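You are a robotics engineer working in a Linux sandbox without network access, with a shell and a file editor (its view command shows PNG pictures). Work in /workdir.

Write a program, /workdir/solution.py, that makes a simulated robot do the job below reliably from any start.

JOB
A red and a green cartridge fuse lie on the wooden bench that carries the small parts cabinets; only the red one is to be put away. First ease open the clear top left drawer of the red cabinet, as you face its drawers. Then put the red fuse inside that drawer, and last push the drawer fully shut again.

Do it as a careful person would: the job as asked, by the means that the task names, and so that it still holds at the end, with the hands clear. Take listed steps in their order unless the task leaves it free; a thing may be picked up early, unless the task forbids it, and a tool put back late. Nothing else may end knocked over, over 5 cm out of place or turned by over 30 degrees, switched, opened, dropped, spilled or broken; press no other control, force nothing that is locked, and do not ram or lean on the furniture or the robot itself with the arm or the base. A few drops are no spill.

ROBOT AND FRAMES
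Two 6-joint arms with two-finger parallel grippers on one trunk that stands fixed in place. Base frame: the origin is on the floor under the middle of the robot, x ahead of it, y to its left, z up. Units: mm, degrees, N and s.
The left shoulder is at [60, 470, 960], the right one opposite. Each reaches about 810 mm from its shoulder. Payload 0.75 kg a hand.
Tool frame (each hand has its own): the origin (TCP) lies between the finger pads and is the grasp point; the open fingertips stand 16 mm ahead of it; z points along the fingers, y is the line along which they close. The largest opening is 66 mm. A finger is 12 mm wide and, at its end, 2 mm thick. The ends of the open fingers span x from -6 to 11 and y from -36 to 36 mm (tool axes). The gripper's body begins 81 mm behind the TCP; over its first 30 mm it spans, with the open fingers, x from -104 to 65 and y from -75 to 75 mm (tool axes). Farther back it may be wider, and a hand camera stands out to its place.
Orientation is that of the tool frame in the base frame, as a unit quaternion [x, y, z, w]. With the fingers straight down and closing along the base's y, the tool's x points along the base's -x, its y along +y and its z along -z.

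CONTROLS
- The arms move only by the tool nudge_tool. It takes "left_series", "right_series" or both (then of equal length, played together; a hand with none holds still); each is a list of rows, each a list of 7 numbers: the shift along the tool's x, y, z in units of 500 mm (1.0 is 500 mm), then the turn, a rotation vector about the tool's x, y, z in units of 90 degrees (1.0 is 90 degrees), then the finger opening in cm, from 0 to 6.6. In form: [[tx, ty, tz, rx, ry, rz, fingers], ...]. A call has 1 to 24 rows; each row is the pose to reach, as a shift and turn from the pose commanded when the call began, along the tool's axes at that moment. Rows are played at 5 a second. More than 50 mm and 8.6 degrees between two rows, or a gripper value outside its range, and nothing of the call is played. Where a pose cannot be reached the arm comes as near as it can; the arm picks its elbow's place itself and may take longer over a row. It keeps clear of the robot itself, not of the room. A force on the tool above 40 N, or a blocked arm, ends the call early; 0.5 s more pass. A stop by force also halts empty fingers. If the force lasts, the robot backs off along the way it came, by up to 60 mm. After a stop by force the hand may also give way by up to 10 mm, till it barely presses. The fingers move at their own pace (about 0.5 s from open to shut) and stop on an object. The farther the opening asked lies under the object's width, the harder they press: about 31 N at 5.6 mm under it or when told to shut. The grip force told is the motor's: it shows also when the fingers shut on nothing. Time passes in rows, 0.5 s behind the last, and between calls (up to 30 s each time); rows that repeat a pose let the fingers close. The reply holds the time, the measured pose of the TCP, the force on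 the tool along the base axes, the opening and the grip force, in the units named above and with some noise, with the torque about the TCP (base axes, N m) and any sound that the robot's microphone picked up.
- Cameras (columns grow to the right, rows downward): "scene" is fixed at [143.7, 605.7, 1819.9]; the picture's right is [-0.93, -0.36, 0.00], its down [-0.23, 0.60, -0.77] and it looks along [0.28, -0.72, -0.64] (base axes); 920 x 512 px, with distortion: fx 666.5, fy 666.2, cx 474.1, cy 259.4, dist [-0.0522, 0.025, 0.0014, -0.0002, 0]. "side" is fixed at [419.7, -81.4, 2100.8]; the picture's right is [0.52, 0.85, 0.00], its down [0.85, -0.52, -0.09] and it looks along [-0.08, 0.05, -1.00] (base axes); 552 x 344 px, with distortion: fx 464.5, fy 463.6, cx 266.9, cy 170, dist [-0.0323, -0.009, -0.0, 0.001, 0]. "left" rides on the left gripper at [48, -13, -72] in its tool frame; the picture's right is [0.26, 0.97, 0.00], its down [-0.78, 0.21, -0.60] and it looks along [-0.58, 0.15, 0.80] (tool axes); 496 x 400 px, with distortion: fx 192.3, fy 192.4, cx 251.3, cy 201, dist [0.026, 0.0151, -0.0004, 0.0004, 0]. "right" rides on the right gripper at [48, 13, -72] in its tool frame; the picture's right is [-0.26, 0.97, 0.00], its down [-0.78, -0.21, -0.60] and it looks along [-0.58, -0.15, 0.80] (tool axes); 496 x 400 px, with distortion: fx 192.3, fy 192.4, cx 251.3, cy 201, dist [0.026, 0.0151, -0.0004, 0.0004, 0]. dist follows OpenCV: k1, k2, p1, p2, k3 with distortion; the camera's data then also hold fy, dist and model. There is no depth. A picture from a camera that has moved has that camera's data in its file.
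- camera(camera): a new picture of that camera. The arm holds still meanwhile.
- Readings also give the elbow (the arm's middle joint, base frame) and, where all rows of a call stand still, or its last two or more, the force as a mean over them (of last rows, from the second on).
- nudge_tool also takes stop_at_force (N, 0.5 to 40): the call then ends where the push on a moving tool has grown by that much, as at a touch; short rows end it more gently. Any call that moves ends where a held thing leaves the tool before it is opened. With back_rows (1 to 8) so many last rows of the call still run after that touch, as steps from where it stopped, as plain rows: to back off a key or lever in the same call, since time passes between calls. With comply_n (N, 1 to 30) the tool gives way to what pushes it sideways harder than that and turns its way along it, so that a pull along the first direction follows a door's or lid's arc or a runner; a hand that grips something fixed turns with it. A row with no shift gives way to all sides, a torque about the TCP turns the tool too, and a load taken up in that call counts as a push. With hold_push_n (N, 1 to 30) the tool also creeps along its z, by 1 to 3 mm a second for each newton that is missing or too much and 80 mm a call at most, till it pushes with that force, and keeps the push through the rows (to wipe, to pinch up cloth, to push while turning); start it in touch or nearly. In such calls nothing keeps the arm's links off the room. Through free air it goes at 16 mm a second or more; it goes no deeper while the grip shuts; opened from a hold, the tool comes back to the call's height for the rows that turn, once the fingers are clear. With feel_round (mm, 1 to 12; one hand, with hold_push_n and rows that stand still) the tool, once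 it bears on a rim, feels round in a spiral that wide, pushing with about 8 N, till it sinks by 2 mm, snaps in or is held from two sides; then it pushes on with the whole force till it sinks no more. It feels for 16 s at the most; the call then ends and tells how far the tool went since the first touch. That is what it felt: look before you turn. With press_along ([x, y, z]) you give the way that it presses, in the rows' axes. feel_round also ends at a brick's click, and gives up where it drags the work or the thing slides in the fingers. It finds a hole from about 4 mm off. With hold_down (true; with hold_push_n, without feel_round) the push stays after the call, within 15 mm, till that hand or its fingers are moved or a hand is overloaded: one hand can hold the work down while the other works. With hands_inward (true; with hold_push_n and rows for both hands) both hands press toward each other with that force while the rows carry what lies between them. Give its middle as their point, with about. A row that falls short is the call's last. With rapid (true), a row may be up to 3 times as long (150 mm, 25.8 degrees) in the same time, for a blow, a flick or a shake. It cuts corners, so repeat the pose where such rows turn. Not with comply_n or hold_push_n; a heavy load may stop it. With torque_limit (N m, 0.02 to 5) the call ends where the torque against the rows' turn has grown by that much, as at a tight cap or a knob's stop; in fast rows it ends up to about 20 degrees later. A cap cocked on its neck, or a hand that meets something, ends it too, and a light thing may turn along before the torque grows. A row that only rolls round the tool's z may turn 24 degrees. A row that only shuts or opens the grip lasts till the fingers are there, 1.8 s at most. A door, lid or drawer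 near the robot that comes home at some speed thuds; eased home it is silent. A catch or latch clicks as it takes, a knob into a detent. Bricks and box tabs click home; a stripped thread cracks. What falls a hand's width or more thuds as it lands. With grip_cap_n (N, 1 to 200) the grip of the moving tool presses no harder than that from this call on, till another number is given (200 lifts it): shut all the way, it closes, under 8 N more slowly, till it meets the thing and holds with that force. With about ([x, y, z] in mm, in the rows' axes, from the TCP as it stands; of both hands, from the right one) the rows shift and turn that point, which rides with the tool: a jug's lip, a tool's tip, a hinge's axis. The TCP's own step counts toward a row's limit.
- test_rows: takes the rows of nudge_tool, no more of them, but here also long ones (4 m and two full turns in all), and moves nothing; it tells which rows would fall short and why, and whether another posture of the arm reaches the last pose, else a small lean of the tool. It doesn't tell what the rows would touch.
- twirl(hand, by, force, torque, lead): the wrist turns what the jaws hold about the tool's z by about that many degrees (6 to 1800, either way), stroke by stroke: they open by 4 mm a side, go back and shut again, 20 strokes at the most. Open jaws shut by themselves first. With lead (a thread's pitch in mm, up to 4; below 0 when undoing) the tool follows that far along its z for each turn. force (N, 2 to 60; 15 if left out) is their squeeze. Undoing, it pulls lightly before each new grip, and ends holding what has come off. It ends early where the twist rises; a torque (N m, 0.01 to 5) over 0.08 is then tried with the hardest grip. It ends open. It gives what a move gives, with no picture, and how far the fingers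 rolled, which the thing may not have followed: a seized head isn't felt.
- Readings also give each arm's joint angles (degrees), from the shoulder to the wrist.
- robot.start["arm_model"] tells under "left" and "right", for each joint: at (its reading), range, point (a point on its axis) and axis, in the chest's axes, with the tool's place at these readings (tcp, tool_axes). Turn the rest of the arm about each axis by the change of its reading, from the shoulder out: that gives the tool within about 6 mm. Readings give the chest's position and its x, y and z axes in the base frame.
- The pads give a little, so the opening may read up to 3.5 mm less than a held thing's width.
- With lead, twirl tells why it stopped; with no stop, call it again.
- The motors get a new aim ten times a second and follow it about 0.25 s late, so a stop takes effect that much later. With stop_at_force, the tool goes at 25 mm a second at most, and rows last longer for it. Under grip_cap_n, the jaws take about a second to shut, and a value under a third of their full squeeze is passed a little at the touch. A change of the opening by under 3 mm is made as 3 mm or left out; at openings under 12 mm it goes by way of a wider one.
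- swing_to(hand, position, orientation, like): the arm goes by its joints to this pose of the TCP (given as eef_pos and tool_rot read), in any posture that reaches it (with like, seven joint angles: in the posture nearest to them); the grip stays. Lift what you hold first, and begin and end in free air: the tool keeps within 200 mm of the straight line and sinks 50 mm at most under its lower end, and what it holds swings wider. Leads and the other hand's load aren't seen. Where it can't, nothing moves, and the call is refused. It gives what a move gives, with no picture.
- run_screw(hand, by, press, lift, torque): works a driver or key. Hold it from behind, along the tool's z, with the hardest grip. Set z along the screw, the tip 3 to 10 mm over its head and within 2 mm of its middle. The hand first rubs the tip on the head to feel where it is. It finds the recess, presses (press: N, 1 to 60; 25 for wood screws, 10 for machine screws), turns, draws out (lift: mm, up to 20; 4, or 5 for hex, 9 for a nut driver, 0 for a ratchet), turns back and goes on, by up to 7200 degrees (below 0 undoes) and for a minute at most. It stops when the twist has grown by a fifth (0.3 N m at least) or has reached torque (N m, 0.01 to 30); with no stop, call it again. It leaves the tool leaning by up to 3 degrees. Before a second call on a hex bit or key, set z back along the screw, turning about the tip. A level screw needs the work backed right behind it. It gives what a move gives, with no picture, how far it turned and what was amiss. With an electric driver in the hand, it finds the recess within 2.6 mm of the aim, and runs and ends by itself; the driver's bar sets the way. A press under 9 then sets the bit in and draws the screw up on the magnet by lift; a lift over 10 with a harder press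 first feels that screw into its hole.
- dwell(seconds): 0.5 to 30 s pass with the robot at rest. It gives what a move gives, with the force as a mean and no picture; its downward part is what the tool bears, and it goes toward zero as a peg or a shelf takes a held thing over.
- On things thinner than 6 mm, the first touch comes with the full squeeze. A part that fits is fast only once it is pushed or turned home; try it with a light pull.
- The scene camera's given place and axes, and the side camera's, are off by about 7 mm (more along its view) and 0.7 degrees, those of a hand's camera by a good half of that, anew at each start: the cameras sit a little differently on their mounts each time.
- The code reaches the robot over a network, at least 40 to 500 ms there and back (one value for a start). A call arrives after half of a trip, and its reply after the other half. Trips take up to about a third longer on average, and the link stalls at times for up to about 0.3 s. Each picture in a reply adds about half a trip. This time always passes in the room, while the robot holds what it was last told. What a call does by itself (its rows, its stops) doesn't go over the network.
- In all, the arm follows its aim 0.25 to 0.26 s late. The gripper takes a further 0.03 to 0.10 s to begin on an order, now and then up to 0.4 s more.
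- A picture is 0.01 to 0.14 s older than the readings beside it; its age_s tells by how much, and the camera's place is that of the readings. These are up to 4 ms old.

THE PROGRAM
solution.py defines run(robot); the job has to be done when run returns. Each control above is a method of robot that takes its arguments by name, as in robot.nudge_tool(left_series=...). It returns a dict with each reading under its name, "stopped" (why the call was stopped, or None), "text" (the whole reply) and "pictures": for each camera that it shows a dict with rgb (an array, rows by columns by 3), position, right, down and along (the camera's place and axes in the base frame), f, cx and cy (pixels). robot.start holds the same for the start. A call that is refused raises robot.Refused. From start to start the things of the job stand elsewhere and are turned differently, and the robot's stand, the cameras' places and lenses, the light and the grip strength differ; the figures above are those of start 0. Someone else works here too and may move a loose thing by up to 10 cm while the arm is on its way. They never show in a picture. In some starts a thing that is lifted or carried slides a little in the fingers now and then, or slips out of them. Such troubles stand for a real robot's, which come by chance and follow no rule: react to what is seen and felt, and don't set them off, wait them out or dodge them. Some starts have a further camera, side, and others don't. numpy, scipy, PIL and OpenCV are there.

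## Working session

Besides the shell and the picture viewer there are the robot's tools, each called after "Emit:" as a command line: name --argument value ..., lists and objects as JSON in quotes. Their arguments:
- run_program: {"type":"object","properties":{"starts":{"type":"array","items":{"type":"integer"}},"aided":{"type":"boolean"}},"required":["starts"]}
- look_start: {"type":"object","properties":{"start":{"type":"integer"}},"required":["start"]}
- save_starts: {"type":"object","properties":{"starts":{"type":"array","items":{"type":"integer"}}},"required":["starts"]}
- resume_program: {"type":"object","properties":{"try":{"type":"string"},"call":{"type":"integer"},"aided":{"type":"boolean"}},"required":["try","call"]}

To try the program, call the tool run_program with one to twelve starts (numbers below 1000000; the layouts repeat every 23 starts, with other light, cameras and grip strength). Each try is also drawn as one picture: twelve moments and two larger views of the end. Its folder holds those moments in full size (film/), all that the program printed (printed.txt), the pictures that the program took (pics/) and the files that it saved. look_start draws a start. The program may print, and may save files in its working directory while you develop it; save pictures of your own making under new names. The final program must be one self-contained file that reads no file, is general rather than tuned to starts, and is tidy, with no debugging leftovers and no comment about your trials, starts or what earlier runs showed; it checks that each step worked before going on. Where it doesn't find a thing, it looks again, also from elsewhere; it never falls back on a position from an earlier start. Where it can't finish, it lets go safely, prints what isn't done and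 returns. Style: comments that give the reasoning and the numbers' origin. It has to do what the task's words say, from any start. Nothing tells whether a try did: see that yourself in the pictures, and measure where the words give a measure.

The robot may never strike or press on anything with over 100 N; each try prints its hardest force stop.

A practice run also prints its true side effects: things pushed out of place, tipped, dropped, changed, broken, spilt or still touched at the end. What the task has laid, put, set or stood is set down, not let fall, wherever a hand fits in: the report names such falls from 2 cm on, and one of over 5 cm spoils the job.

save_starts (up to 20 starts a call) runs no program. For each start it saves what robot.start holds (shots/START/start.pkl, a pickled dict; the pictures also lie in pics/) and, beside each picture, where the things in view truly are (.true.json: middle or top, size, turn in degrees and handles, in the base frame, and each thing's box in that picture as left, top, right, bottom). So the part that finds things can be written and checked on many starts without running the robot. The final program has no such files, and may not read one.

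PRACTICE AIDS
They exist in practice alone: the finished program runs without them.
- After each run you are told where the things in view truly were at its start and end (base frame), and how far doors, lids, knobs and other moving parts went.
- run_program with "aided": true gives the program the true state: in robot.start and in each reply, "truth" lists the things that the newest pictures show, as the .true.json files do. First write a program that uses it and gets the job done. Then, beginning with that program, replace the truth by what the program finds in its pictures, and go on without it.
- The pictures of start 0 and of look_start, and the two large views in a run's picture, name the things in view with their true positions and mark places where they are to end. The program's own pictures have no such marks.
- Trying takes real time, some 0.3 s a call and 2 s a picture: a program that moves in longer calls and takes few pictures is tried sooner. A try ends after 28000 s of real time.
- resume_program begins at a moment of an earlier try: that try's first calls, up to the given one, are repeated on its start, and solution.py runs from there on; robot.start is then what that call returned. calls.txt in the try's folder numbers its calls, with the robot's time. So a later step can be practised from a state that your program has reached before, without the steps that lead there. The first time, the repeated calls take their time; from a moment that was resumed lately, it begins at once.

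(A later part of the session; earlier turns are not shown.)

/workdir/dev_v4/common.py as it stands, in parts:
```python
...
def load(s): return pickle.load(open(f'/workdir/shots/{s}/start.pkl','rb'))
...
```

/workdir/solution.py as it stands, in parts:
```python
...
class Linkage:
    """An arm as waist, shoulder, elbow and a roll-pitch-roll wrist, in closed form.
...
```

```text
truly, at the end (base frame, mm): top left connector cabinet drawer middle [613.0, -255.0, 1108.0], slid to -0.0 (shut 0.0, open 125.0); cartridge fuse middle [606.0, -257.0, 1101.0], turned -6.0 degrees; top left connector cabinet drawer inside top [615.0, -255.0, 1091.0], turned -90.0 degrees; wire nut middle [603.0, -528.0, 1103.0], turned 3.0 degrees; top third connector cabinet drawer middle [613.0, -449.0, 1108.0], slid to 0.0 (shut 0.0, open 125.0); wire nut middle [601.0, -563.0, 1103.0], turned 2.0 degrees; top right connector cabinet drawer middle [613.0, -546.0, 1108.0], slid to 0.0 (shut 0.0, open 125.0); wire nut middle [605.0, -465.0, 1030.0], turned 6.0 degrees; wire nut middle [597.0, -563.0, 1030.0], turned -4.0 degrees; second third connector cabinet drawer middle [613.0, -449.0, 1035.0], slid to 0.0 (shut 0.0, open 125.0); top second connector cabinet drawer middle [613.0, -352.0, 1108.0], slid to 0.0 (shut 0.0, open 125.0); wire nut middle [610.0, -529.0, 1030.0], turned -5.0 degrees; second right connector cabinet drawer middle [613.0, -546.0, 1035.0], slid to 0.0 (shut 0.0, open 125.0); second second connector cabinet drawer middle [613.0, -352.0, 1035.0], slid to 0.0 (shut 0.0, open 125.0); wire nut middle [607.0, -466.0, 957.0], turned -5.0 degrees; third third connector cabinet drawer middle [613.0, -449.0, 962.0], slid to 0.0 (shut 0.0, open 125.0)
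truly, parts that move: top left connector cabinet drawer slides from 0 (shut) to 125 (open) mm: 0 at the start, 0 to 121.3 on the way, -0 at the end; top third connector cabinet drawer slides from 0 (shut) to 125 (open) mm: 0 at the start, 0 to 0 on the way, 0 at the end; top right connector cabinet drawer slides from 0 (shut) to 125 (open) mm: 0 at the start, 0 to 0 on the way, 0 at the end; second third connector cabinet drawer slides from 0 (shut) to 125 (open) mm: 0 at the start, 0 to 0 on the way, 0 at the end; top second connector cabinet drawer slides from 0 (shut) to 125 (open) mm: 0 at the start, 0 to 0 on the way, 0 at the end; second right connector cabinet drawer slides from 0 (shut) to 125 (open) mm: 0 at the start, 0 to 0 on the way, 0 at the end; second second connector cabinet drawer slides from 0 (shut) to 125 (open) mm: 0 at the start, 0 to 0 on the way, 0 at the end; top right terminal cabinet drawer slides from 0 (shut) to 125 (open) mm: 0 at the start, 0 to 0 on the way, 0 at the end
  SOUND heard: click [-21.   1.  -2.]

start 1018: the program ran to its end; ended at 190 s after 69 calls; force stops 0; side effects: none; picture: runs/025_start1018/film.png
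truly, at the start (base frame, mm): top left connector cabinet drawer middle [613.0, -55.0, 1108.0], slid to 0.0 (shut 0.0, open 125.0); cartridge fuse middle [486.0, -82.0, 870.0], turned 158.0 degrees; wire nut middle [601.0, -363.0, 1103.0], turned 2.0 degrees; top left terminal cabinet drawer middle [613.0, 395.0, 1108.0], slid to 0.0 (shut 0.0, open 125.0); top right connector cabinet drawer middle [613.0, -346.0, 1108.0], slid to 0.0 (shut 0.0, open 125.0); wire nut middle [597.0, -363.0, 1030.0], turned -4.0 degrees; second left terminal cabinet drawer middle [613.0, 395.0, 1035.0], slid to 0.0 (shut 0.0, open 125.0); wire nut middle [595.0, 316.0, 1030.0], turned 5.0 degrees; second right connector cabinet drawer middle [613.0, -346.0, 1035.0], slid to 0.0 (shut 0.0, open 125.0); top second terminal cabinet drawer middle [613.0, 298.0, 1108.0], slid to 0.0 (shut 0.0, open 125.0); third left terminal cabinet drawer middle [613.0, 395.0, 962.0], slid to 0.0 (shut 0.0, open 125.0); second second terminal cabinet drawer middle [613.0, 298.0, 1035.0], slid to 0.0 (shut 0.0, open 125.0); top third connector cabinet drawer middle [613.0, -249.0, 1108.0], slid to 0.0 (shut 0.0, open 125.0); third right connector cabinet drawer middle [613.0, -346.0, 962.0], slid to 0.0 (shut 0.0, open 125.0); second third connector cabinet drawer middle [613.0, -249.0, 1035.0], slid to 0.0 (shut 0.0, open 125.0); wire nut middle [600.0, -232.0, 1030.0], turned 2.0 degrees
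truly, at the end (base frame, mm): top left connector cabinet drawer middle [613.0, -55.0, 1108.0], slid to -0.0 (shut 0.0, open 125.0); cartridge fuse middle [608.0, -50.0, 1101.0], turned -176.0 degrees; top left terminal cabinet drawer middle [613.0, 395.0, 1108.0], slid to 0.0 (shut 0.0, open 125.0); top right connector cabinet drawer middle [613.0, -346.0, 1108.0], slid to 0.0 (shut 0.0, open 125.0); second left terminal cabinet drawer middle [613.0, 395.0, 1035.0], slid to 0.0 (shut 0.0, open 125.0); second right connector cabinet drawer middle [613.0, -346.0, 1035.0], slid to 0.0 (shut 0.0, open 125.0); wire nut middle [595.0, 316.0, 1030.0], turned 5.0 degrees; top second terminal cabinet drawer middle [613.0, 298.0, 1108.0], slid to 0.0 (shut 0.0, open 125.0); third left terminal cabinet drawer middle [613.0, 395.0, 962.0], slid to 0.0 (shut 0.0, open 125.0); second second terminal cabinet drawer middle [613.0, 298.0, 1035.0], slid to 0.0 (shut 0.0, open 125.0); top third connector cabinet drawer middle [613.0, -249.0, 1108.0], slid to 0.0 (shut 0.0, open 125.0); third right connector cabinet drawer middle [613.0, -346.0, 962.0], slid to 0.0 (shut 0.0, open 125.0); second third connector cabinet drawer middle [613.0, -249.0, 1035.0], slid to 0.0 (shut 0.0, open 125.0); third second terminal cabinet drawer middle [613.0, 298.0, 962.0], slid to 0.0 (shut 0.0, open 125.0); top third terminal cabinet drawer middle [613.0, 201.0, 1108.0], slid to 0.0 (shut 0.0, open 125.0); bottom left terminal cabinet drawer middle [613.0, 395.0, 889.0], slid to 0.0 (shut 0.0, open 125.0)
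truly, parts that move: top left connector cabinet drawer slides from 0 (shut) to 125 (open) mm: 0 at the start, 0 to 124 on the way, -0 at the end; top left terminal cabinet drawer slides from 0 (shut) to 125 (open) mm: 0 at the start, 0 to 0 on the way, 0 at the end; top right connector cabinet drawer slides from 0 (shut) to 125 (open) mm: 0 at the start, 0 to 0 on the way, 0 at the end; second left terminal cabinet drawer slides from 0 (shut) to 125 (open) mm: 0 at the start, 0 to 0 on the way, 0 at the end; second right connector cabinet drawer slides from 0 (shut) to 125 (open) mm: 0 at the start, 0 to 0 on the way, 0 at the end; top second terminal cabinet drawer slides from 0 (shut) to 125 (open) mm: 0 at the start, 0 to 0 on the way, 0 at the end; third left terminal cabinet drawer slides from 0 (shut) to 125 (open) mm: 0 at the start, 0 to 0 on the way, 0 at the end; second second terminal cabinet drawer slides from 0 (shut) to 125 (open) mm: 0 at the start, 0 to 0 on the way, 0 at the end
  SOUND heard: click [-21.   2.  -2.]

start 1019: the program ran to its end; ended at 173 s after 69 calls; force stops 2, the hardest at 40 N; side effects: none; picture: runs/025_start1019/film.png
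truly, at the start (base frame, mm): top left connector cabinet drawer middle [613.0, -5.0, 1108.0], slid to 0.0 (shut 0.0, open 125.0); cartridge fuse middle [394.0, 128.0, 870.0], turned 64.0 degrees; top left terminal cabinet drawer middle [613.0, 445.0, 1108.0], slid to 0.0 (shut 0.0, open 125.0); second left terminal cabinet drawer middle [613.0, 445.0, 1035.0], slid to 0.0 (shut 0.0, open 125.0); wire nut middle [595.0, 366.0, 1030.0], turned 5.0 degrees; top second terminal cabinet drawer middle [613.0, 348.0, 1108.0], slid to 0.0 (shut 0.0, open 125.0); second second terminal cabinet drawer middle [613.0, 348.0, 1035.0], slid to 0.0 (shut 0.0, open 125.0); top right connector cabinet drawer middle [613.0, -296.0, 1108.0], slid to 0.0 (shut 0.0, open 125.0); third left terminal cabinet drawer middle [613.0, 445.0, 962.0], slid to 0.0 (shut 0.0, open 125.0); second right connector cabinet drawer middle [613.0, -296.0, 1035.0], slid to 0.0 (shut 0.0, open 125.0); top third terminal cabinet drawer middle [613.0, 251.0, 1108.0], slid to 0.0 (shut 0.0, open 125.0); wire nut middle [612.0, 366.0, 957.0], turned 4.0 degrees; third second terminal cabinet drawer middle [613.0, 348.0, 962.0], slid to 0.0 (shut 0.0, open 125.0); wire nut middle [607.0, 234.0, 1103.0], turned -3.0 degrees; second third terminal cabinet drawer middle [613.0, 251.0, 1035.0], slid to 0.0 (shut 0.0, open 125.0); cartridge fuse middle [499.0, 270.0, 870.0], turned -180.0 degrees
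truly, at the end (base frame, mm): top left connector cabinet drawer middle [613.0, -5.0, 1108.0], slid to -0.0 (shut 0.0, open 125.0); cartridge fuse middle [594.0, 13.0, 1101.0], turned -16.0 degrees; top left connector cabinet drawer inside top [615.0, -5.0, 1091.0], turned -90.0 degrees; top left terminal cabinet drawer middle [613.0, 445.0, 1108.0], slid to 0.0 (shut 0.0, open 125.0); second left terminal cabinet drawer middle [613.0, 445.0, 1035.0], slid to 0.0 (shut 0.0, open 125.0); top second terminal cabinet drawer middle [613.0, 348.0, 1108.0], slid to 0.0 (shut 0.0, open 125.0); second second terminal cabinet drawer middle [613.0, 348.0, 1035.0], slid to 0.0 (shut 0.0, open 125.0); top right connector cabinet drawer middle [613.0, -296.0, 1108.0], slid to 0.0 (shut 0.0, open 125.0); third left terminal cabinet drawer middle [613.0, 445.0, 962.0], slid to 0.0 (shut 0.0, open 125.0); second right connector cabinet drawer middle [613.0, -296.0, 1035.0], slid to 0.0 (shut 0.0, open 125.0); top third terminal cabinet drawer middle [613.0, 251.0, 1108.0], slid to 0.0 (shut 0.0, open 125.0); third second terminal cabinet drawer middle [613.0, 348.0, 962.0], slid to 0.0 (shut 0.0, open 125.0); wire nut middle [607.0, 234.0, 1103.0], turned -3.0 degrees; second third terminal cabinet drawer middle [613.0, 251.0, 1035.0], slid to 0.0 (shut 0.0, open 125.0); cartridge fuse middle [499.0, 270.0, 870.0], turned -180.0 degrees; wire nut middle [601.0, 234.0, 1030.0], turned -1.0 degrees
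truly, parts that move: top left connector cabinet drawer slides from 0 (shut) to 125 (open) mm: 0 at the start, 0 to 124.8 on the way, -0 at the end; top left terminal cabinet drawer slides from 0 (shut) to 125 (open) mm: 0 at the start, 0 to 0 on the way, 0 at the end; second left terminal cabinet drawer slides from 0 (shut) to 125 (open) mm: 0 at the start, 0 to 0 on the way, 0 at the end; top second terminal cabinet drawer slides from 0 (shut) to 125 (open) mm: 0 at the start, 0 to 0 on the way, 0 at the end; second second terminal cabinet drawer slides from 0 (shut) to 125 (open) mm: 0 at the start, 0 to 0 on the way, 0 at the end; top right connector cabinet drawer slides from 0 (shut) to 125 (open) mm: 0 at the start, 0 to 0 on the way, 0 at the end; third left terminal cabinet drawer slides from 0 (shut) to 125 (open) mm: 0 at the start, 0 to 0 on the way, 0 at the end; second right connector cabinet drawer slides from 0 (shut) to 125 (open) mm: 0 at the start, 0 to 0 on the way, 0 at the end
  STOPPED stopped in row 3 (left hand): the force on the tool passed its limit at 40 N (the readings are from after the stop); the commanded pose is now the measured one [-57.  -6.   3.]
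  SOUND heard: click [-21.   1.  -1.]
  STOPPED stopped in row 6 (left hand): the force on the tool passed its limit at 40 N (the readings are from after the stop); the commanded pose is now the measured one [-20.  -1.   0.]

start 1020: the program ran to its end; ended at 264 s after 104 calls; force stops 0; side effects: none; picture: runs/025_start1020/film.png
truly, at the start (base frame, mm): top left connector cabinet drawer middle [563.0, -5.0, 1108.0], slid to 0.0 (shut 0.0, open 125.0); cartridge fuse middle [344.0, 351.0, 870.0], turned 29.0 degrees; top left terminal cabinet drawer middle [563.0, 445.0, 1108.0], slid to 0.0 (shut 0.0, open 125.0); second left terminal cabinet drawer middle [563.0, 445.0, 1035.0], slid to 0.0 (shut 0.0, open 125.0); top second terminal cabinet drawer middle [563.0, 348.0, 1108.0], slid to 0.0 (shut 0.0, open 125.0); wire nut middle [545.0, 366.0, 1030.0], turned 5.0 degrees; cartridge fuse middle [390.0, 403.0, 870.0], turned -180.0 degrees; second second terminal cabinet drawer middle [563.0, 348.0, 1035.0], slid to 0.0 (shut 0.0, open 125.0); top right connector cabinet drawer middle [563.0, -296.0, 1108.0], slid to 0.0 (shut 0.0, open 125.0); wire nut middle [562.0, 331.0, 1030.0], turned -2.0 degrees; third left terminal cabinet drawer middle [563.0, 445.0, 962.0], slid to 0.0 (shut 0.0, open 125.0); second right connector cabinet drawer middle [563.0, -296.0, 1035.0], slid to 0.0 (shut 0.0, open 125.0); top third terminal cabinet drawer middle [563.0, 251.0, 1108.0], slid to 0.0 (shut 0.0, open 125.0); third second terminal cabinet drawer middle [563.0, 348.0, 962.0], slid to 0.0 (shut 0.0, open 125.0); second third terminal cabinet drawer middle [563.0, 251.0, 1035.0], slid to 0.0 (shut 0.0, open 125.0); third right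 connector cabinet drawer middle [563.0, -296.0, 962.0], slid to 0.0 (shut 0.0, open 125.0)
truly, at the end (base frame, mm): top left connector cabinet drawer middle [563.0, -5.0, 1108.0], slid to -0.0 (shut 0.0, open 125.0); cartridge fuse middle [554.0, 7.0, 1101.0], turned -172.0 degrees; top left terminal cabinet drawer middle [563.0, 445.0, 1108.0], slid to 0.0 (shut 0.0, open 125.0); second left terminal cabinet drawer middle [563.0, 445.0, 1035.0], slid to 0.0 (shut 0.0, open 125.0); top second terminal cabinet drawer middle [563.0, 348.0, 1108.0], slid to 0.0 (shut 0.0, open 125.0); cartridge fuse middle [390.0, 403.0, 870.0], turned -180.0 degrees; second second terminal cabinet drawer middle [563.0, 348.0, 1035.0], slid to 0.0 (shut 0.0, open 125.0); top right connector cabinet drawer middle [563.0, -296.0, 1108.0], slid to 0.0 (shut 0.0, open 125.0); third left terminal cabinet drawer middle [563.0, 445.0, 962.0], slid to 0.0 (shut 0.0, open 125.0); second right connector cabinet drawer middle [563.0, -296.0, 1035.0], slid to 0.0 (shut 0.0, open 125.0); top third terminal cabinet drawer middle [563.0, 251.0, 1108.0], slid to 0.0 (shut 0.0, open 125.0); third second terminal cabinet drawer middle [563.0, 348.0, 962.0], slid to 0.0 (shut 0.0, open 125.0); second third terminal cabinet drawer middle [563.0, 251.0, 1035.0], slid to 0.0 (shut 0.0, open 125.0); third right connector cabinet drawer middle [563.0, -296.0, 962.0], slid to 0.0 (shut 0.0, open 125.0); bottom left terminal cabinet drawer middle [563.0, 445.0, 889.0], slid to 0.0 (shut 0.0, open 125.0); top third connector cabinet drawer middle [563.0, -199.0, 1108.0], slid to 0.0 (shut 0.0, open 125.0)
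truly, parts that move: top left connector cabinet drawer slides from 0 (shut) to 125 (open) mm: 0 at the start, 0 to 122.5 on the way, -0 at the end; top left terminal cabinet drawer slides from 0 (shut) to 125 (open) mm: 0 at the start, 0 to 0 on the way, 0 at the end; second left terminal cabinet drawer slides from 0 (shut) to 125 (open) mm: 0 at the start, 0 to 0 on the way, 0 at the end; top second terminal cabinet drawer slides from 0 (shut) to 125 (open) mm: 0 at the start, 0 to 0 on the way, 0 at the end; second second terminal cabinet drawer slides from 0 (shut) to 125 (open) mm: 0 at the start, 0 to 0 on the way, 0 at the end; top right connector cabinet drawer slides from 0 (shut) to 125 (open) mm: 0 at the start, 0 to 0 on the way, 0 at the end; third left terminal cabinet drawer slides from 0 (shut) to 125 (open) mm: 0 at the start, 0 to 0 on the way, 0 at the end; second right connector cabinet drawer slides from 0 (shut) to 125 (open) mm: 0 at the start, 0 to 0 on the way, 0 at the end
  SOUND heard: click [-20.   1.  -2.]

start 1021: the program ran to its end; ended at 157 s after 69 calls; force stops 1, the hardest at 40 N; side effects: none; picture: runs/025_start1021/film.png
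truly, at the start (base frame, mm): top left connector cabinet drawer middle [613.0, -5.0, 1108.0], slid to 0.0 (shut 0.0, open 125.0); cartridge fuse middle [415.0, -6.0, 870.0], turned -22.0 degrees; top left terminal cabinet drawer middle [613.0, 445.0, 1108.0], slid to 0.0 (shut 0.0, open 125.0); second left terminal cabinet drawer middle [613.0, 445.0, 1035.0], slid to 0.0 (shut 0.0, open 125.0); top second terminal cabinet drawer middle [613.0, 348.0, 1108.0], slid to 0.0 (shut 0.0, open 125.0); wire nut middle [595.0, 366.0, 1030.0], turned 5.0 degrees; second second terminal cabinet drawer middle [613.0, 348.0, 1035.0], slid to 0.0 (shut 0.0, open 125.0); wire nut middle [597.0, -313.0, 1030.0], turned -4.0 degrees; top right connector cabinet drawer middle [613.0, -296.0, 1108.0], slid to 0.0 (shut 0.0, open 125.0); wire nut middle [612.0, 331.0, 1030.0], turned -2.0 degrees; third left terminal cabinet drawer middle [613.0, 445.0, 962.0], slid to 0.0 (shut 0.0, open 125.0); second right connector cabinet drawer middle [613.0, -296.0, 1035.0], slid to 0.0 (shut 0.0, open 125.0); top third terminal cabinet drawer middle [613.0, 251.0, 1108.0], slid to 0.0 (shut 0.0, open 125.0); wire nut middle [601.0, 331.0, 957.0], turned 1.0 degrees; third second terminal cabinet drawer middle [613.0, 348.0, 962.0], slid to 0.0 (shut 0.0, open 125.0); second third terminal cabinet drawer middle [613.0, 251.0, 1035.0], slid to 0.0 (shut 0.0, open 125.0)
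truly, at the end (base frame, mm): top left connector cabinet drawer middle [613.0, -5.0, 1108.0], slid to -0.0 (shut 0.0, open 125.0); cartridge fuse middle [614.0, -15.0, 1101.0], turned -15.0 degrees; top left connector cabinet drawer inside top [615.0, -5.0, 1091.0], turned -90.0 degrees; top left terminal cabinet drawer middle [613.0, 445.0, 1108.0], slid to 0.0 (shut 0.0, open 125.0); second left terminal cabinet drawer middle [613.0, 445.0, 1035.0], slid to 0.0 (shut 0.0, open 125.0); top second terminal cabinet drawer middle [613.0, 348.0, 1108.0], slid to 0.0 (shut 0.0, open 125.0); second second terminal cabinet drawer middle [613.0, 348.0, 1035.0], slid to 0.0 (shut 0.0, open 125.0); top right connector cabinet drawer middle [613.0, -296.0, 1108.0], slid to 0.0 (shut 0.0, open 125.0); third left terminal cabinet drawer middle [613.0, 445.0, 962.0], slid to 0.0 (shut 0.0, open 125.0); second right connector cabinet drawer middle [613.0, -296.0, 1035.0], slid to 0.0 (shut 0.0, open 125.0); top third terminal cabinet drawer middle [613.0, 251.0, 1108.0], slid to 0.0 (shut 0.0, open 125.0); third second terminal cabinet drawer middle [613.0, 348.0, 962.0], slid to 0.0 (shut 0.0, open 125.0); second third terminal cabinet drawer middle [613.0, 251.0, 1035.0], slid to 0.0 (shut 0.0, open 125.0); third right connector cabinet drawer middle [613.0, -296.0, 962.0], slid to 0.0 (shut 0.0, open 125.0); bottom left terminal cabinet drawer middle [613.0, 445.0, 889.0], slid to 0.0 (shut 0.0, open 125.0); top third connector cabinet drawer middle [613.0, -199.0, 1108.0], slid to 0.0 (shut 0.0, open 125.0)
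truly, parts that move: top left connector cabinet drawer slides from 0 (shut) to 125 (open) mm: 0 at the start, 0 to 124.8 on the way, -0 at the end; top left terminal cabinet drawer slides from 0 (shut) to 125 (open) mm: 0 at the start, 0 to 0 on the way, 0 at the end; second left terminal cabinet drawer slides from 0 (shut) to 125 (open) mm: 0 at the start, 0 to 0 on the way, 0 at the end; top second terminal cabinet drawer slides from 0 (shut) to 125 (open) mm: 0 at the start, 0 to 0 on the way, 0 at the end; second second terminal cabinet drawer slides from 0 (shut) to 125 (open) mm: 0 at the start, 0 to 0 on the way, 0 at the end; top right connector cabinet drawer slides from 0 (shut) to 125 (open) mm: 0 at the start, 0 to 0 on the way, 0 at the end; third left terminal cabinet drawer slides from 0 (shut) to 125 (open) mm: 0 at the start, 0 to 0 on the way, 0 at the end; second right connector cabinet drawer slides from 0 (shut) to 125 (open) mm: 0 at the start, 0 to 0 on the way, 0 at the end
  SOUND heard: click [-21.   1.   0.]
  STOPPED stopped in row 3 (left hand): the force on the tool passed its limit at 40 N (the readings are from after the stop); the commanded pose is now the measured one [-19.  -0.   1.]

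start 1022: the program ran to its end; ended at 89 s after 37 calls; force stops 0; side effects: none; picture: runs/025_start1022/film.png
truly, at the start (base frame, mm): top left connector cabinet drawer middle [563.0, -5.0, 1108.0], slid to 0.0 (shut 0.0, open 125.0); cartridge fuse middle [373.0, 25.0, 870.0], turned 70.0 degrees; top left terminal cabinet drawer middle [563.0, 445.0, 1108.0], slid to 0.0 (shut 0.0, open 125.0); second left terminal cabinet drawer middle [563.0, 445.0, 1035.0], slid to 0.0 (shut 0.0, open 125.0); top second terminal cabinet drawer middle [563.0, 348.0, 1108.0], slid to 0.0 (shut 0.0, open 125.0); wire nut middle [545.0, 366.0, 1030.0], turned 5.0 degrees; second second terminal cabinet drawer middle [563.0, 348.0, 1035.0], slid to 0.0 (shut 0.0, open 125.0); top right connector cabinet drawer middle [563.0, -296.0, 1108.0], slid to 0.0 (shut 0.0, open 125.0); third left terminal cabinet drawer middle [563.0, 445.0, 962.0], slid to 0.0 (shut 0.0, open 125.0); second right connector cabinet drawer middle [563.0, -296.0, 1035.0], slid to 0.0 (shut 0.0, open 125.0); top third terminal cabinet drawer middle [563.0, 251.0, 1108.0], slid to 0.0 (shut 0.0, open 125.0); third second terminal cabinet drawer middle [563.0, 348.0, 962.0], slid to 0.0 (shut 0.0, open 125.0); wire nut middle [557.0, 234.0, 1103.0], turned -3.0 degrees; second third terminal cabinet drawer middle [563.0, 251.0, 1035.0], slid to 0.0 (shut 0.0, open 125.0); wire nut middle [551.0, 234.0, 1030.0], turned -1.0 degrees; third right connector cabinet drawer middle [563.0, -296.0, 962.0], slid to 0.0 (shut 0.0, open 125.0)
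truly, at the end (base frame, mm): top left connector cabinet drawer middle [563.0, -5.0, 1108.0], slid to 0.0 (shut 0.0, open 125.0); cartridge fuse middle [373.0, 25.0, 870.0], turned 70.0 degrees; top left terminal cabinet drawer middle [563.0, 445.0, 1108.0], slid to 0.0 (shut 0.0, open 125.0); second left terminal cabinet drawer middle [563.0, 445.0, 1035.0], slid to 0.0 (shut 0.0, open 125.0); top second terminal cabinet drawer middle [563.0, 348.0, 1108.0], slid to 0.0 (shut 0.0, open 125.0); wire nut middle [545.0, 366.0, 1030.0], turned 5.0 degrees; second second terminal cabinet drawer middle [563.0, 348.0, 1035.0], slid to 0.0 (shut 0.0, open 125.0); top right connector cabinet drawer middle [563.0, -296.0, 1108.0], slid to 0.0 (shut 0.0, open 125.0); third left terminal cabinet drawer middle [563.0, 445.0, 962.0], slid to 0.0 (shut 0.0, open 125.0); second right connector cabinet drawer middle [563.0, -296.0, 1035.0], slid to 0.0 (shut 0.0, open 125.0); top third terminal cabinet drawer middle [563.0, 251.0, 1108.0], slid to 0.0 (shut 0.0, open 125.0); third second terminal cabinet drawer middle [563.0, 348.0, 962.0], slid to 0.0 (shut 0.0, open 125.0); wire nut middle [557.0, 234.0, 1103.0], turned -3.0 degrees; second third terminal cabinet drawer middle [563.0, 251.0, 1035.0], slid to 0.0 (shut 0.0, open 125.0); wire nut middle [551.0, 234.0, 1030.0], turned -1.0 degrees; third right connector cabinet drawer middle [563.0, -296.0, 962.0], slid to 0.0 (shut 0.0, open 125.0)
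truly, parts that move: top left connector cabinet drawer slides from 0 (shut) to 125 (open) mm: 0 at the start, 0 to 0 on the way, 0 at the end; top left terminal cabinet drawer slides from 0 (shut) to 125 (open) mm: 0 at the start, 0 to 0 on the way, 0 at the end; second left terminal cabinet drawer slides from 0 (shut) to 125 (open) mm: 0 at the start, 0 to 0 on the way, 0 at the end; top second terminal cabinet drawer slides from 0 (shut) to 125 (open) mm: 0 at the start, 0 to 0 on the way, 0 at the end; second second terminal cabinet drawer slides from 0 (shut) to 125 (open) mm: 0 at the start, 0 to 0 on the way, 0 at the end; top right connector cabinet drawer slides from 0 (shut) to 125 (open) mm: 0 at the start, 0 to 0 on the way, 0 at the end; third left terminal cabinet drawer slides from 0 (shut) to 125 (open) mm: 0 at the start, 0 to 0 on the way, 0 at the end; second right connector cabinet drawer slides from 0 (shut) to 125 (open) mm: 0 at the start, 0 to 0 on the way, 0 at the end
Stopped: the hand can't be brought to the drawer's tab. Not done: open the drawer, put the red fuse into it, shut it.

start 1023: the program ran to its end; ended at 246 s after 101 calls; force stops 0; side effects: none; picture: runs/025_start1023/film.png
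truly, at the start (base frame, mm): top left connector cabinet drawer middle [563.0, -55.0, 1108.0], slid to 0.0 (shut 0.0, open 125.0); cartridge fuse middle [324.0, 169.0, 870.0], turned -54.0 degrees; top left terminal cabinet drawer middle [563.0, 395.0, 1108.0], slid to 0.0 (shut 0.0, open 125.0); wire nut middle [551.0, -363.0, 1103.0], turned 2.0 degrees; top right connector cabinet drawer middle [563.0, -346.0, 1108.0], slid to 0.0 (shut 0.0, open 125.0); wire nut middle [547.0, -363.0, 1030.0], turned -4.0 degrees; second left terminal cabinet drawer middle [563.0, 395.0, 1035.0], slid to 0.0 (shut 0.0, open 125.0); second right connector cabinet drawer middle [563.0, -346.0, 1035.0], slid to 0.0 (shut 0.0, open 125.0); top second terminal cabinet drawer middle [563.0, 298.0, 1108.0], slid to 0.0 (shut 0.0, open 125.0); cartridge fuse middle [390.0, 340.0, 870.0], turned -180.0 degrees; third left terminal cabinet drawer middle [563.0, 395.0, 962.0], slid to 0.0 (shut 0.0, open 125.0); second second terminal cabinet drawer middle [563.0, 298.0, 1035.0], slid to 0.0 (shut 0.0, open 125.0); top third connector cabinet drawer middle [563.0, -249.0, 1108.0], slid to 0.0 (shut 0.0, open 125.0); third right connector cabinet drawer middle [563.0, -346.0, 962.0], slid to 0.0 (shut 0.0, open 125.0); second third connector cabinet drawer middle [563.0, -249.0, 1035.0], slid to 0.0 (shut 0.0, open 125.0); wire nut middle [550.0, -232.0, 1030.0], turned 2.0 degrees
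truly, at the end (base frame, mm): top left connector cabinet drawer middle [563.0, -55.0, 1108.0], slid to -0.0 (shut 0.0, open 125.0); cartridge fuse middle [555.0, -58.0, 1101.0], turned 173.0 degrees; top left terminal cabinet drawer middle [563.0, 395.0, 1108.0], slid to 0.0 (shut 0.0, open 125.0); top right connector cabinet drawer middle [563.0, -346.0, 1108.0], slid to 0.0 (shut 0.0, open 125.0); second left terminal cabinet drawer middle [563.0, 395.0, 1035.0], slid to 0.0 (shut 0.0, open 125.0); second right connector cabinet drawer middle [563.0, -346.0, 1035.0], slid to 0.0 (shut 0.0, open 125.0); top second terminal cabinet drawer middle [563.0, 298.0, 1108.0], slid to 0.0 (shut 0.0, open 125.0); cartridge fuse middle [390.0, 340.0, 870.0], turned -180.0 degrees; third left terminal cabinet drawer middle [563.0, 395.0, 962.0], slid to 0.0 (shut 0.0, open 125.0); second second terminal cabinet drawer middle [563.0, 298.0, 1035.0], slid to 0.0 (shut 0.0, open 125.0); top third connector cabinet drawer middle [563.0, -249.0, 1108.0], slid to 0.0 (shut 0.0, open 125.0); third right connector cabinet drawer middle [563.0, -346.0, 962.0], slid to 0.0 (shut 0.0, open 125.0); second third connector cabinet drawer middle [563.0, -249.0, 1035.0], slid to 0.0 (shut 0.0, open 125.0); third second terminal cabinet drawer middle [563.0, 298.0, 962.0], slid to 0.0 (shut 0.0, open 125.0); top third terminal cabinet drawer middle [563.0, 201.0, 1108.0], slid to 0.0 (shut 0.0, open 125.0); bottom left terminal cabinet drawer middle [563.0, 395.0, 889.0], slid to 0.0 (shut 0.0, open 125.0)
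truly, parts that move: top left connector cabinet drawer slides from 0 (shut) to 125 (open) mm: 0 at the start, 0 to 119.8 on the way, -0 at the end; top left terminal cabinet drawer slides from 0 (shut) to 125 (open) mm: 0 at the start, 0 to 0 on the way, 0 at the end; top right connector cabinet drawer slides from 0 (shut) to 125 (open) mm: 0 at the start, 0 to 0 on the way, 0 at the end; second left terminal cabinet drawer slides from 0 (shut) to 125 (open) mm: 0 at the start, 0 to 0 on the way, 0 at the end; second right connector cabinet drawer slides from 0 (shut) to 125 (open) mm: 0 at the start, 0 to 0 on the way, 0 at the end; top second terminal cabinet drawer slides from 0 (shut) to 125 (open) mm: 0 at the start, 0 to 0 on the way, 0 at the end; third left terminal cabinet drawer slides from 0 (shut) to 125 (open) mm: 0 at the start, 0 to 0 on the way, 0 at the end; second second terminal cabinet drawer slides from 0 (shut) to 125 (open) mm: 0 at the start, 0 to 0 on the way, 0 at the end
  SOUND heard: click [-22.  -1.  -0.]
```

```bash
cd /workdir/runs/025_start1022 && ls . pics && cat calls.txt | cut -c1-150 | head -50; cat printed.txt | head; cat /workdir/dev/p0_debug.py; for f in *.txt; do echo $f; done
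```

```text
.:
calls.txt
debug.txt
film
film.png
log.pkl
pics
printed.txt
solution.py

pics:
000_left.json
000_left.png
000_right.json
000_right.png
000_scene.json
000_scene.png
000_side.json
000_side.png
003_right.json
003_right.png
011_right.json
011_right.png
013_right.json
013_right.png
024_right.json
024_right.png
033_right.json
033_right.png
043_right.json
043_right.png
1 0.8 s swing_to
2 5.0 s nudge_tool
3 5.0 s camera
4 11.2 s nudge_tool
5 16.4 s nudge_tool
6 21.6 s nudge_tool
7 21.6 s camera
8 24.1 s nudge_tool
9 24.1 s camera
10 26.1 s nudge_tool
11 27.8 s nudge_tool
12 29.5 s nudge_tool
13 31.3 s nudge_tool
14 35.6 s nudge_tool
15 39.5 s nudge_tool
16 43.5 s nudge_tool
17 43.5 s camera
18 46.0 s nudge_tool
19 47.8 s nudge_tool
20 49.5 s nudge_tool
21 51.2 s nudge_tool
22 54.5 s nudge_tool
23 57.4 s nudge_tool
24 57.5 s camera
25 59.8 s nudge_tool
26 61.5 s nudge_tool
27 63.4 s nudge_tool
28 65.2 s nudge_tool
29 68.4 s nudge_tool
30 71.4 s nudge_tool
31 71.4 s camera
32 73.8 s nudge_tool
33 75.5 s nudge_tool
34 77.2 s nudge_tool
35 79.0 s nudge_tool
36 84.1 s nudge_tool
37 89.0 s nudge_tool
Stopped: the hand can't be brought to the drawer's tab. Not done: open the drawer, put the red fuse into it, shut it.
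import pickle  #DEBUG
NO_SIDE = False  #DEBUG
LAST, FITS, LOG, VERBOSE = [], [], [], [True]  #DEBUG
def matrix(v): return Rotation.from_rotvec(v).as_matrix()  #DEBUG
def say(*a):  #DEBUG
    import numpy  #DEBUG
    numpy.set_printoptions(precision=1, suppress=True, linewidth=200, legacy="1.25")  #DEBUG
    if VERBOSE[0] == "file":  #DEBUG
        with open("debug.txt", "a") as f: print(*a, file=f)  #DEBUG
    elif VERBOSE[0]: print(*a)  #DEBUG
def debug_look(arm, view, before, fit):  #DEBUG
    now = arm.pose()  #DEBUG
    LOG.append(dict(kind="look", arm=arm.name, reading=arm.reading, state=arm.state, cov=arm.cov, lens=arm.lens, lens_axes=arm.lens_axes, n=fit[2] if fit else 0, width=arm.width, travel=arm.room.travel, rgb=view.rgb.astype("uint8"), focus=view.focus, centre=view.centre, dist=view.dist, place=view.place, axes=view.axes, pose=now, before=before))  #DEBUG
    say("  look", sum(e["kind"] == "look" for e in LOG) - 1, arm.name, fit[2] if fit else None, "at", now[0], "jump", now[0] - before[0], rotvec(now[1] @ before[1].T) / DEG, "off", arm.state[:6] / DEG)  #DEBUG
def debug_move(arm, way, touch, missed):  #DEBUG
    LOG.append(dict(kind="move", arm=arm.name, goal=arm.aim, way=way, touch=touch, reading=arm.reading, trim=arm.trim.copy(), missed=missed, held=arm.held is not None))  #DEBUG
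    if touch or np.linalg.norm(missed) > 3: say("    move", "T" if touch else "", arm.pose()[0], "err", -missed, "trim", arm.trim, way[:3], "F", arm.force, "bend %.0f" % (arm.reading[2] / DEG))  #DEBUG
def debug_sound(arm, reply):  #DEBUG
    import re  #DEBUG
    if not LOG or not any(e["kind"] == "text" for e in LOG): LOG.append(dict(kind="text", text=reply["text"], keys=list(reply)))  #DEBUG
    for l in reply["text"].splitlines():  #DEBUG
        if re.search("sound|thud|click|heard|microphone", l): print("  SOUND", l[:150], arm.pose()[0].round()); say("  SOUND", l[:150])  #DEBUG
def debug_route(arm, effort, gaps, bends, path):  #DEBUG
    say("    route", effort, "gaps %.0f %.0f %.0f" % (gaps[0], gaps.min(), gaps[-1]), "bend %.0f" % (abs(bends).max() / DEG), "dq", (path[-1] - path[0]) / DEG, "minx %.0f" % (arm.link.forward(path)[0][:, 0].min() + arm.state[6]))  #DEBUG
def debug_plan(arm, stance, cost, gap, strain, fall):  #DEBUG
    say("  drawer plan", arm.name, stance[:3], stance[3:] / DEG, "cost %.0f gap %.1f strain %.1f fall %.1f" % (cost, gap, strain, fall))  #DEBUG

TEST = None  #DEBUG
def debug_test(job):  #DEBUG
    if not TEST: return  #DEBUG
    rng = np.random.default_rng(int(job.robot.start["pictures"]["scene"]["position"][0] * 100) % 100000)  #DEBUG
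    for _ in range(6):  #DEBUG
        arm, grasp, for_drawer = job.seek_fuse()  #DEBUG
        job.use(arm)  #DEBUG
        if not job.pick(arm, grasp, for_drawer): continue  #DEBUG
        if for_drawer: break  #DEBUG
        job.put_on_bench(arm)  #DEBUG
    if TEST == "upright":  #DEBUG
        lean = np.arctan(arm.held.axis[2] / arm.held.axis[0]) - 90 * DEG  #DEBUG
        x = rng.choice([-32, -60, -110])  #DEBUG
        for _ in range(200):  #DEBUG
            y = rng.uniform(-150, 150)  #DEBUG
            angles = lattice((0, 355, 72), (0, 0, 1), (0, 0, 1)) * DEG + [0, lean, 0]  #DEBUG
            st = resting(arm.held, np.tile([x, y], (72, 1)), angles, BENCH_Z)[0]  #DEBUG
            st[:, 2] -= 7  #DEBUG
            cost, ok = bench_cost(arm, st, arm.shape(PICK_OPENING, 32))  #DEBUG
            if ok.any(): break  #DEBUG
            x -= 1  #DEBUG
        st = st[np.where(ok, cost, 1e9).argmin()]  #DEBUG
        say("TEST stand at", x, y, st[3:] / DEG)  #DEBUG
        arm.go(back_off(st, 90)); arm.look(); arm.go(back_off(st, HOVER)); job.land(arm, st); arm.grip(PICK_OPENING); job.rise(arm, st)  #DEBUG
    else:  #DEBUG
        path = arm.route(arm.joints(plan_drawer(arm, arm.held)[0][-1])[0])  #DEBUG
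        path = np.array(sum((arm.rows_between(a, b, 10) for a, b in zip([arm.reading + arm.state[:6], *path], path)), []))  #DEBUG
        z = arm.link.forward(path)[0][:, 2] + arm.state[8]  #DEBUG
        arm.move(path[:np.argmax(z > rng.uniform(-120, 30)) + 1][::-3][::-1])  #DEBUG
        say("TEST drop at", arm.pose()[0])  #DEBUG
        arm.grip(30)  #DEBUG
    job.fuse = None  #DEBUG
calls.txt
debug.txt
printed.txt
```

View /workdir/runs/025_start1022/film.png

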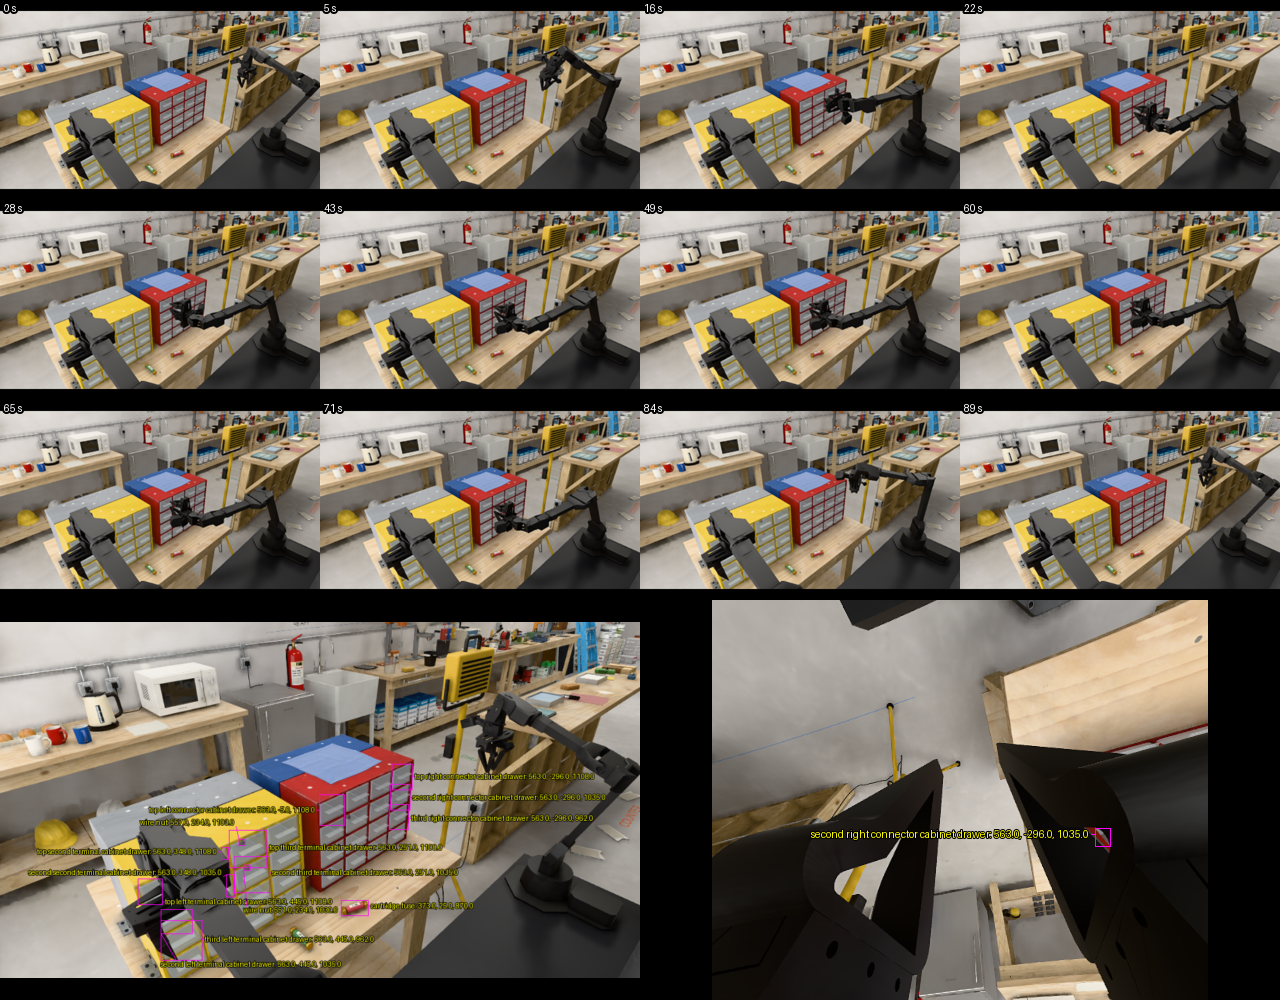

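```bash
cd /workdir/runs/025_start1022 && cat debug.txt | cut -c1-220; cd /workdir/dev; python - <<'E'
import pickle,numpy as np
np.set_printoptions(precision=1,suppress=True,linewidth=200)
L=pickle.load(open('../runs/025_start1022/log.pkl','rb'))
for e in L:
    if e['kind']=='move': print('move goal',np.degrees(e['goal']),'read-goal',np.degrees(e['reading']-e['goal']),'missed',e['missed'],'trim',e['trim'])
    elif e['kind']=='look': print('look',np.degrees(e['reading']),np.degrees(e['state'][:6]))
import sys
sys.path.insert(0,'..')
import solution as S
st=pickle.load(open('../shots/10/start.pkl','rb'))
for n in ('right','left'):
    l=S.Linkage(st,n); print(np.degrees(l.low),np.degrees(l.high))
E
```

```text
cabinet (array([ 484.9,   -0. , 1123. ]), 0.04703594362528833) lens [-5.6 -5.8 -1.5]
  look 0 right 198 at [-215.3 -193.5  108.2] jump [-1.8 -4.1 -0.4] [1.1 0.4 0.6] off [-2.5 -0.1 -0.1  1.1 -0.5  0.4]
origin [ 485.4    6.5 1123.8] 2.5
  fuse (array([-117.3,   30.1, -253.8]), 70, 1.06) green None
  drawer plan right [-48.8   7.7 -10.2] [ 6.7 42.8  2.7] cost 60 gap 3.3 strain 0.0 fall 7.9
  drawer plan left [-48.7  -6.8  -9.6] [-6.  43.7 -2.3] cost 66 gap 3.3 strain 0.0 fall 8.4
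== open_drawer
    route 0 gaps 212 41 46 bend 0 dq [  11.8   29.4   16.4  -77.5  -39.7 -218.1] minx -215
  look 1 right 138 at [-83.8   3.1  -4.2] jump [-3.9  2.3 -0.9] [ 1.4 -0.8  1.4] off [-1.7  0.2  0.4 -0.1 -0.8  2.9]
  look 2 right 114 at [-47.8   2.   -1.4] jump [0.3 0.8 0.4] [ 0.1 -0.1  0.1] off [-1.6  0.2  0.4 -0.2 -0.8  3. ]
    move  [-47.8  -0.9   2.8] err [-0.9 -1.3  2.7] trim [ 0.1  0.3 -0.8] [0. 0. 0.] F [-1.3 -4.9 -1.8] bend 59
    move  [-47.8  -0.9   3.1] err [-0.9 -1.3  3. ] trim [ 0.4  0.8 -1.8] [0. 0. 0.] F [-3.3 -9.  -1.2] bend 59
    move  [-47.8  -0.8   4.6] err [-0.9 -1.2  4.5] trim [ 0.7  1.2 -2.8] [0. 0. 0.] F [ -6.4 -15.8  -1.8] bend 59
    route 1 gaps 15 15 46 bend 5 dq [  3.5  -1.8   3.7   0.5   3.9 180.9] minx -86
    move  [-77.7   2.4  -3.4] err [ 1.2  2.4 -3.4] trim [ 1.   1.7 -4.4] [-1.  1. -1.] F [ 2.1  6.5 -0.2] bend 62
  look 3 right 62 at [-80.9   2.   -7. ] jump [-2.6 -2.2 -4.1] [ 0.1 -0.7 -0.3] off [-1.2  0.2  1.6 -1.2  0.2  4.7]
    move  [-46.3   1.6  -6.2] err [ 0.7  1.7 -6.2] trim [ 0.6  0.8 -3.2] [-1.  1. -1.] F [ 5.5 18.1  0.7] bend 57
    move  [-46.3   1.4  -6.5] err [ 0.7  1.6 -6.5] trim [ 0.4  0.2 -1.1] [0. 0. 0.] F [ 5.  14.8 -0.7] bend 57
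    move  [-46.2   1.4  -6. ] err [ 0.8  1.5 -6. ] trim [ 0.1 -0.3  1.2] [0. 0. 0.] F [ 0.8  4.2 -3.8] bend 57
    move  [-46.2   1.1  -5.1] err [ 0.8  1.2 -5.1] trim [-0.1 -0.8  3.3] [0. 0. 0.] F [-0.3  0.3 -5.1] bend 57
    route 1 gaps 13 13 46 bend 4 dq [ 3.5 -2.9  4.   0.2  3.6  1.9] minx -82
    move  [-78.9  -0.8   6.1] err [ 0.  -0.9  6.1] trim [-0.4 -1.2  5. ] [-1.  1. -1.] F [ 2.7  5.7 -0.1] bend 61
  look 4 right 55 at [-80.4   1.    7.1] jump [-0.7  0.5  0.7] [-0.1 -0.   0.3] off [-1.2  0.1  1.7 -1.2 -0.1  4.6]
    move  [-47.9  -1.9   4.5] err [-0.9 -1.8  5. ] trim [-0.4 -0.9  2.9] [-1.  1. -1.] F [ 0.2  1.8 -0.6] bend 57
    move  [-47.8  -1.6   6.7] err [-0.8 -1.6  7.2] trim [-0.1 -0.3  1.1] [0. 0. 0.] F [-3.9 -9.6 -3.3] bend 57
    move  [-47.6  -1.5   7.2] err [-0.6 -1.5  7.7] trim [ 0.2  0.3 -1.4] [0. 0. 0.] F [-3.3 -7.3 -0.2] bend 57
    move  [-47.6  -1.4   7.4] err [-0.6 -1.4  7.9] trim [ 0.4  0.8 -4.1] [0. 0. 0.] F [-3.  -8.8  1.2] bend 57
    route 1 gaps 15 15 46 bend 5 dq [ 3.5 -1.7  4.2  0.2  3.7  1.4] minx -81
    move  [-78.5   0.3  -4.6] err [ 0.5  0.3 -4.4] trim [ 0.6  1.3 -5. ] [-1. -0.  1.] F [ 1.5  3.2 -1.4] bend 61
  look 5 right 59 at [-79.1   1.5  -4.5] jump [ 0.2 -0.5 -0.6] [ 0.  -0.1  0. ] off [-1.3  0.1  1.8 -1.4 -0.1  4.8]
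    move  [-46.5   3.   -2.7] err [ 0.4  3.  -2.5] trim [ 0.5  1.2 -3.5] [-1.  1. -1.] F [ 1.1  4.4 -0.8] bend 56
    move  [-46.1   2.6  -3.2] err [ 0.8  2.6 -3. ] trim [ 0.3  0.2 -2.6] [0. 0. 0.] F [ 5.  15.6  1.9] bend 56
    move  [-46.1   1.9  -4.8] err [ 0.9  2.  -4.6] trim [ 0.1 -0.8 -1.5] [0. 0. 0.] F [ 4.7 14.6  0.2] bend 56
    move  [-46.1   1.8  -4.7] err [ 0.9  1.9 -4.5] trim [-0.3 -1.5  0.1] [0. 0. 0.] F [ 3.8 12.9 -0.5] bend 56
    route 1 gaps 13 13 178 bend 16 dq [-68.4 -51.9  23.6  93.   40.8  -7.6] minx -204
move goal [ 60.7 -79.9  48.5 -18.5 110.3  52.5] read-goal [-0.1  0.3 -0.7  0.   0.2 -0.2] missed [-0.9 -0.4 -1.6] trim [0. 0. 0.]
look [ 60.6 -79.5  47.6 -18.5 110.8  52.2] [-2.5 -0.1 -0.1  1.1 -0.5  0.4]
move goal [  72.5  -50.1   64.   -96.    71.1 -165.8] read-goal [0.  0.  0.2 0.  0.  0.3] missed [0.2 0.3 1.7] trim [-0.3 -0.1 -0.6]
look [  72.6  -49.8   64.2  -96.1   71.3 -165.5] [-1.7  0.2  0.4 -0.1 -0.8  2.9]
move goal [  68.7  -47.1   58.3  -94.8   68.2 -170.2] read-goal [ 0.  -0.   0.   0.1 -0.1  0.1] missed [ 0.1 -0.3  0. ] trim [-0.2 -0.   0. ]
look [  68.8  -47.1   58.5  -94.8   68.1 -169.9] [-1.6  0.2  0.4 -0.2 -0.8  3. ]
move goal [  68.7  -47.2   58.5  -94.8   68.2 -170.2] read-goal [-0.  -0.6  0.6 -0.2 -0.2  0.5] missed [ 0.9  1.3 -2.5] trim [-0.2 -0.1  0. ]
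move goal [  68.7  -47.2   58.5  -94.8   68.2 -170.2] read-goal [-0.  -0.6  0.6 -0.2 -0.2  0.5] missed [ 0.9  1.3 -2.7] trim [ 0.1  0.3 -0.8]
move goal [  68.7  -47.2   58.5  -94.8   68.2 -170.2] read-goal [ 0.  -0.6  0.5 -0.2 -0.2  0.6] missed [ 0.9  1.3 -3. ] trim [ 0.4  0.8 -1.8]
move goal [  68.7  -47.2   58.5  -94.8   68.2 -170.2] read-goal [-0.  -0.7  0.4 -0.2 -0.2  0.6] missed [ 0.9  1.2 -4.5] trim [ 0.7  1.2 -2.8]
move goal [ 72.1 -49.6  62.6 -94.5  71.9  11.3] read-goal [-0.   0.8 -0.6 -0.2  0.1  0. ] missed [-1.2 -2.4  3.4] trim [ 1.   1.7 -4.4]
look [ 72.3 -48.5  61.3 -94.6  72.2  11. ] [-1.2  0.2  1.6 -1.2  0.2  4.7]
move goal [ 68.5 -47.2  57.1 -93.7  67.5   8.1] read-goal [ 0.   0.6  0.  -0.1  0.   0.5] missed [-0.7 -1.7  6.2] trim [ 0.6  0.8 -3.2]
move goal [ 68.5 -47.2  57.1 -93.7  67.5   8.1] read-goal [-0.   0.5  0.1  0.1 -0.1  0.2] missed [-0.7 -1.6  6.5] trim [ 0.4  0.2 -1.1]
move goal [ 68.5 -47.2  57.1 -93.7  67.5   8.1] read-goal [-0.   0.5  0.1  0.  -0.1 -0.1] missed [-0.8 -1.5  6. ] trim [ 0.1 -0.3  1.2]
move goal [ 68.5 -47.2  57.1 -93.7  67.5   8.1] read-goal [-0.   0.5  0.1  0.  -0.1 -0.4] missed [-0.8 -1.2  5.1] trim [-0.1 -0.8  3.3]
move goal [ 71.9 -49.6  61.2 -93.5  71.    9.7] read-goal [-0.1 -0.5 -0.4  0.4 -0.3 -1.1] missed [-0.   0.9 -6.1] trim [-0.4 -1.2  5. ]
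look [ 72.  -49.9  60.3 -93.   71.    8.5] [-1.2  0.1  1.7 -1.2 -0.1  4.6]
move goal [ 68.4 -47.   56.9 -93.5  67.7   8.1] read-goal [-0.  -0.8  0.4  0.  -0.2 -0.3] missed [ 0.9  1.8 -5. ] trim [-0.4 -0.9  2.9]
move goal [ 68.4 -47.   56.9 -93.5  67.7   8.1] read-goal [-0.  -0.8  0.   0.1 -0.2 -0.4] missed [ 0.8  1.6 -7.2] trim [-0.1 -0.3  1.1]
move goal [ 68.4 -47.   56.9 -93.5  67.7   8.1] read-goal [-0.  -0.8  0.  -0.1 -0.2 -0.1] missed [ 0.6  1.5 -7.7] trim [ 0.2  0.3 -1.4]
move goal [ 68.4 -47.   56.9 -93.5  67.7   8.1] read-goal [-0.  -0.7 -0.1 -0.1 -0.2  0.1] missed [ 0.6  1.4 -7.9] trim [ 0.4  0.8 -4.1]
move goal [ 71.8 -49.4  61.  -93.4  71.2   9.6] read-goal [-0.   0.3  0.3 -0.1  0.   0.6] missed [-0.5 -0.3  4.4] trim [ 0.6  1.3 -5. ]
look [ 72.  -48.8  60.6 -93.3  71.5   9.8] [-1.3  0.1  1.8 -1.4 -0.1  4.8]
move goal [ 68.4 -47.   56.7 -93.4  67.8   7.8] read-goal [ 0.1  0.8 -1.1  0.3  0.2 -0.5] missed [-0.4 -3.   2.5] trim [ 0.5  1.2 -3.5]
move goal [ 68.4 -47.   56.7 -93.4  67.8   7.8] read-goal [ 0.1  0.9 -0.9  0.2  0.2 -0.3] missed [-0.8 -2.6  3. ] trim [ 0.3  0.2 -2.6]
move goal [ 68.4 -47.   56.7 -93.4  67.8   7.8] read-goal [ 0.   0.9 -0.7  0.2  0.3 -0.3] missed [-0.9 -2.   4.6] trim [ 0.1 -0.8 -1.5]
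move goal [ 68.4 -47.   56.7 -93.4  67.8   7.8] read-goal [ 0.   0.8 -0.7  0.2  0.3 -0.3] missed [-0.9 -1.9  4.5] trim [-0.3 -1.5  0.1]
move goal [  0.  -98.   79.5  -0.1 108.8  -0.1] read-goal [-0.5 -0.1 -0.4 -0.   0.3 -0.6] missed [ 0.6  2.  -2.1] trim [-0.6 -2.2  1.7]
[-175.  -182.8    0.  -175.     5.  -175. ] [175.   -8.8 166.8 175.  125.9 175. ]
[-175.  -182.8    0.  -175.     5.  -175. ] [175.   -8.8 166.8 175.  125.9 175. ]
```

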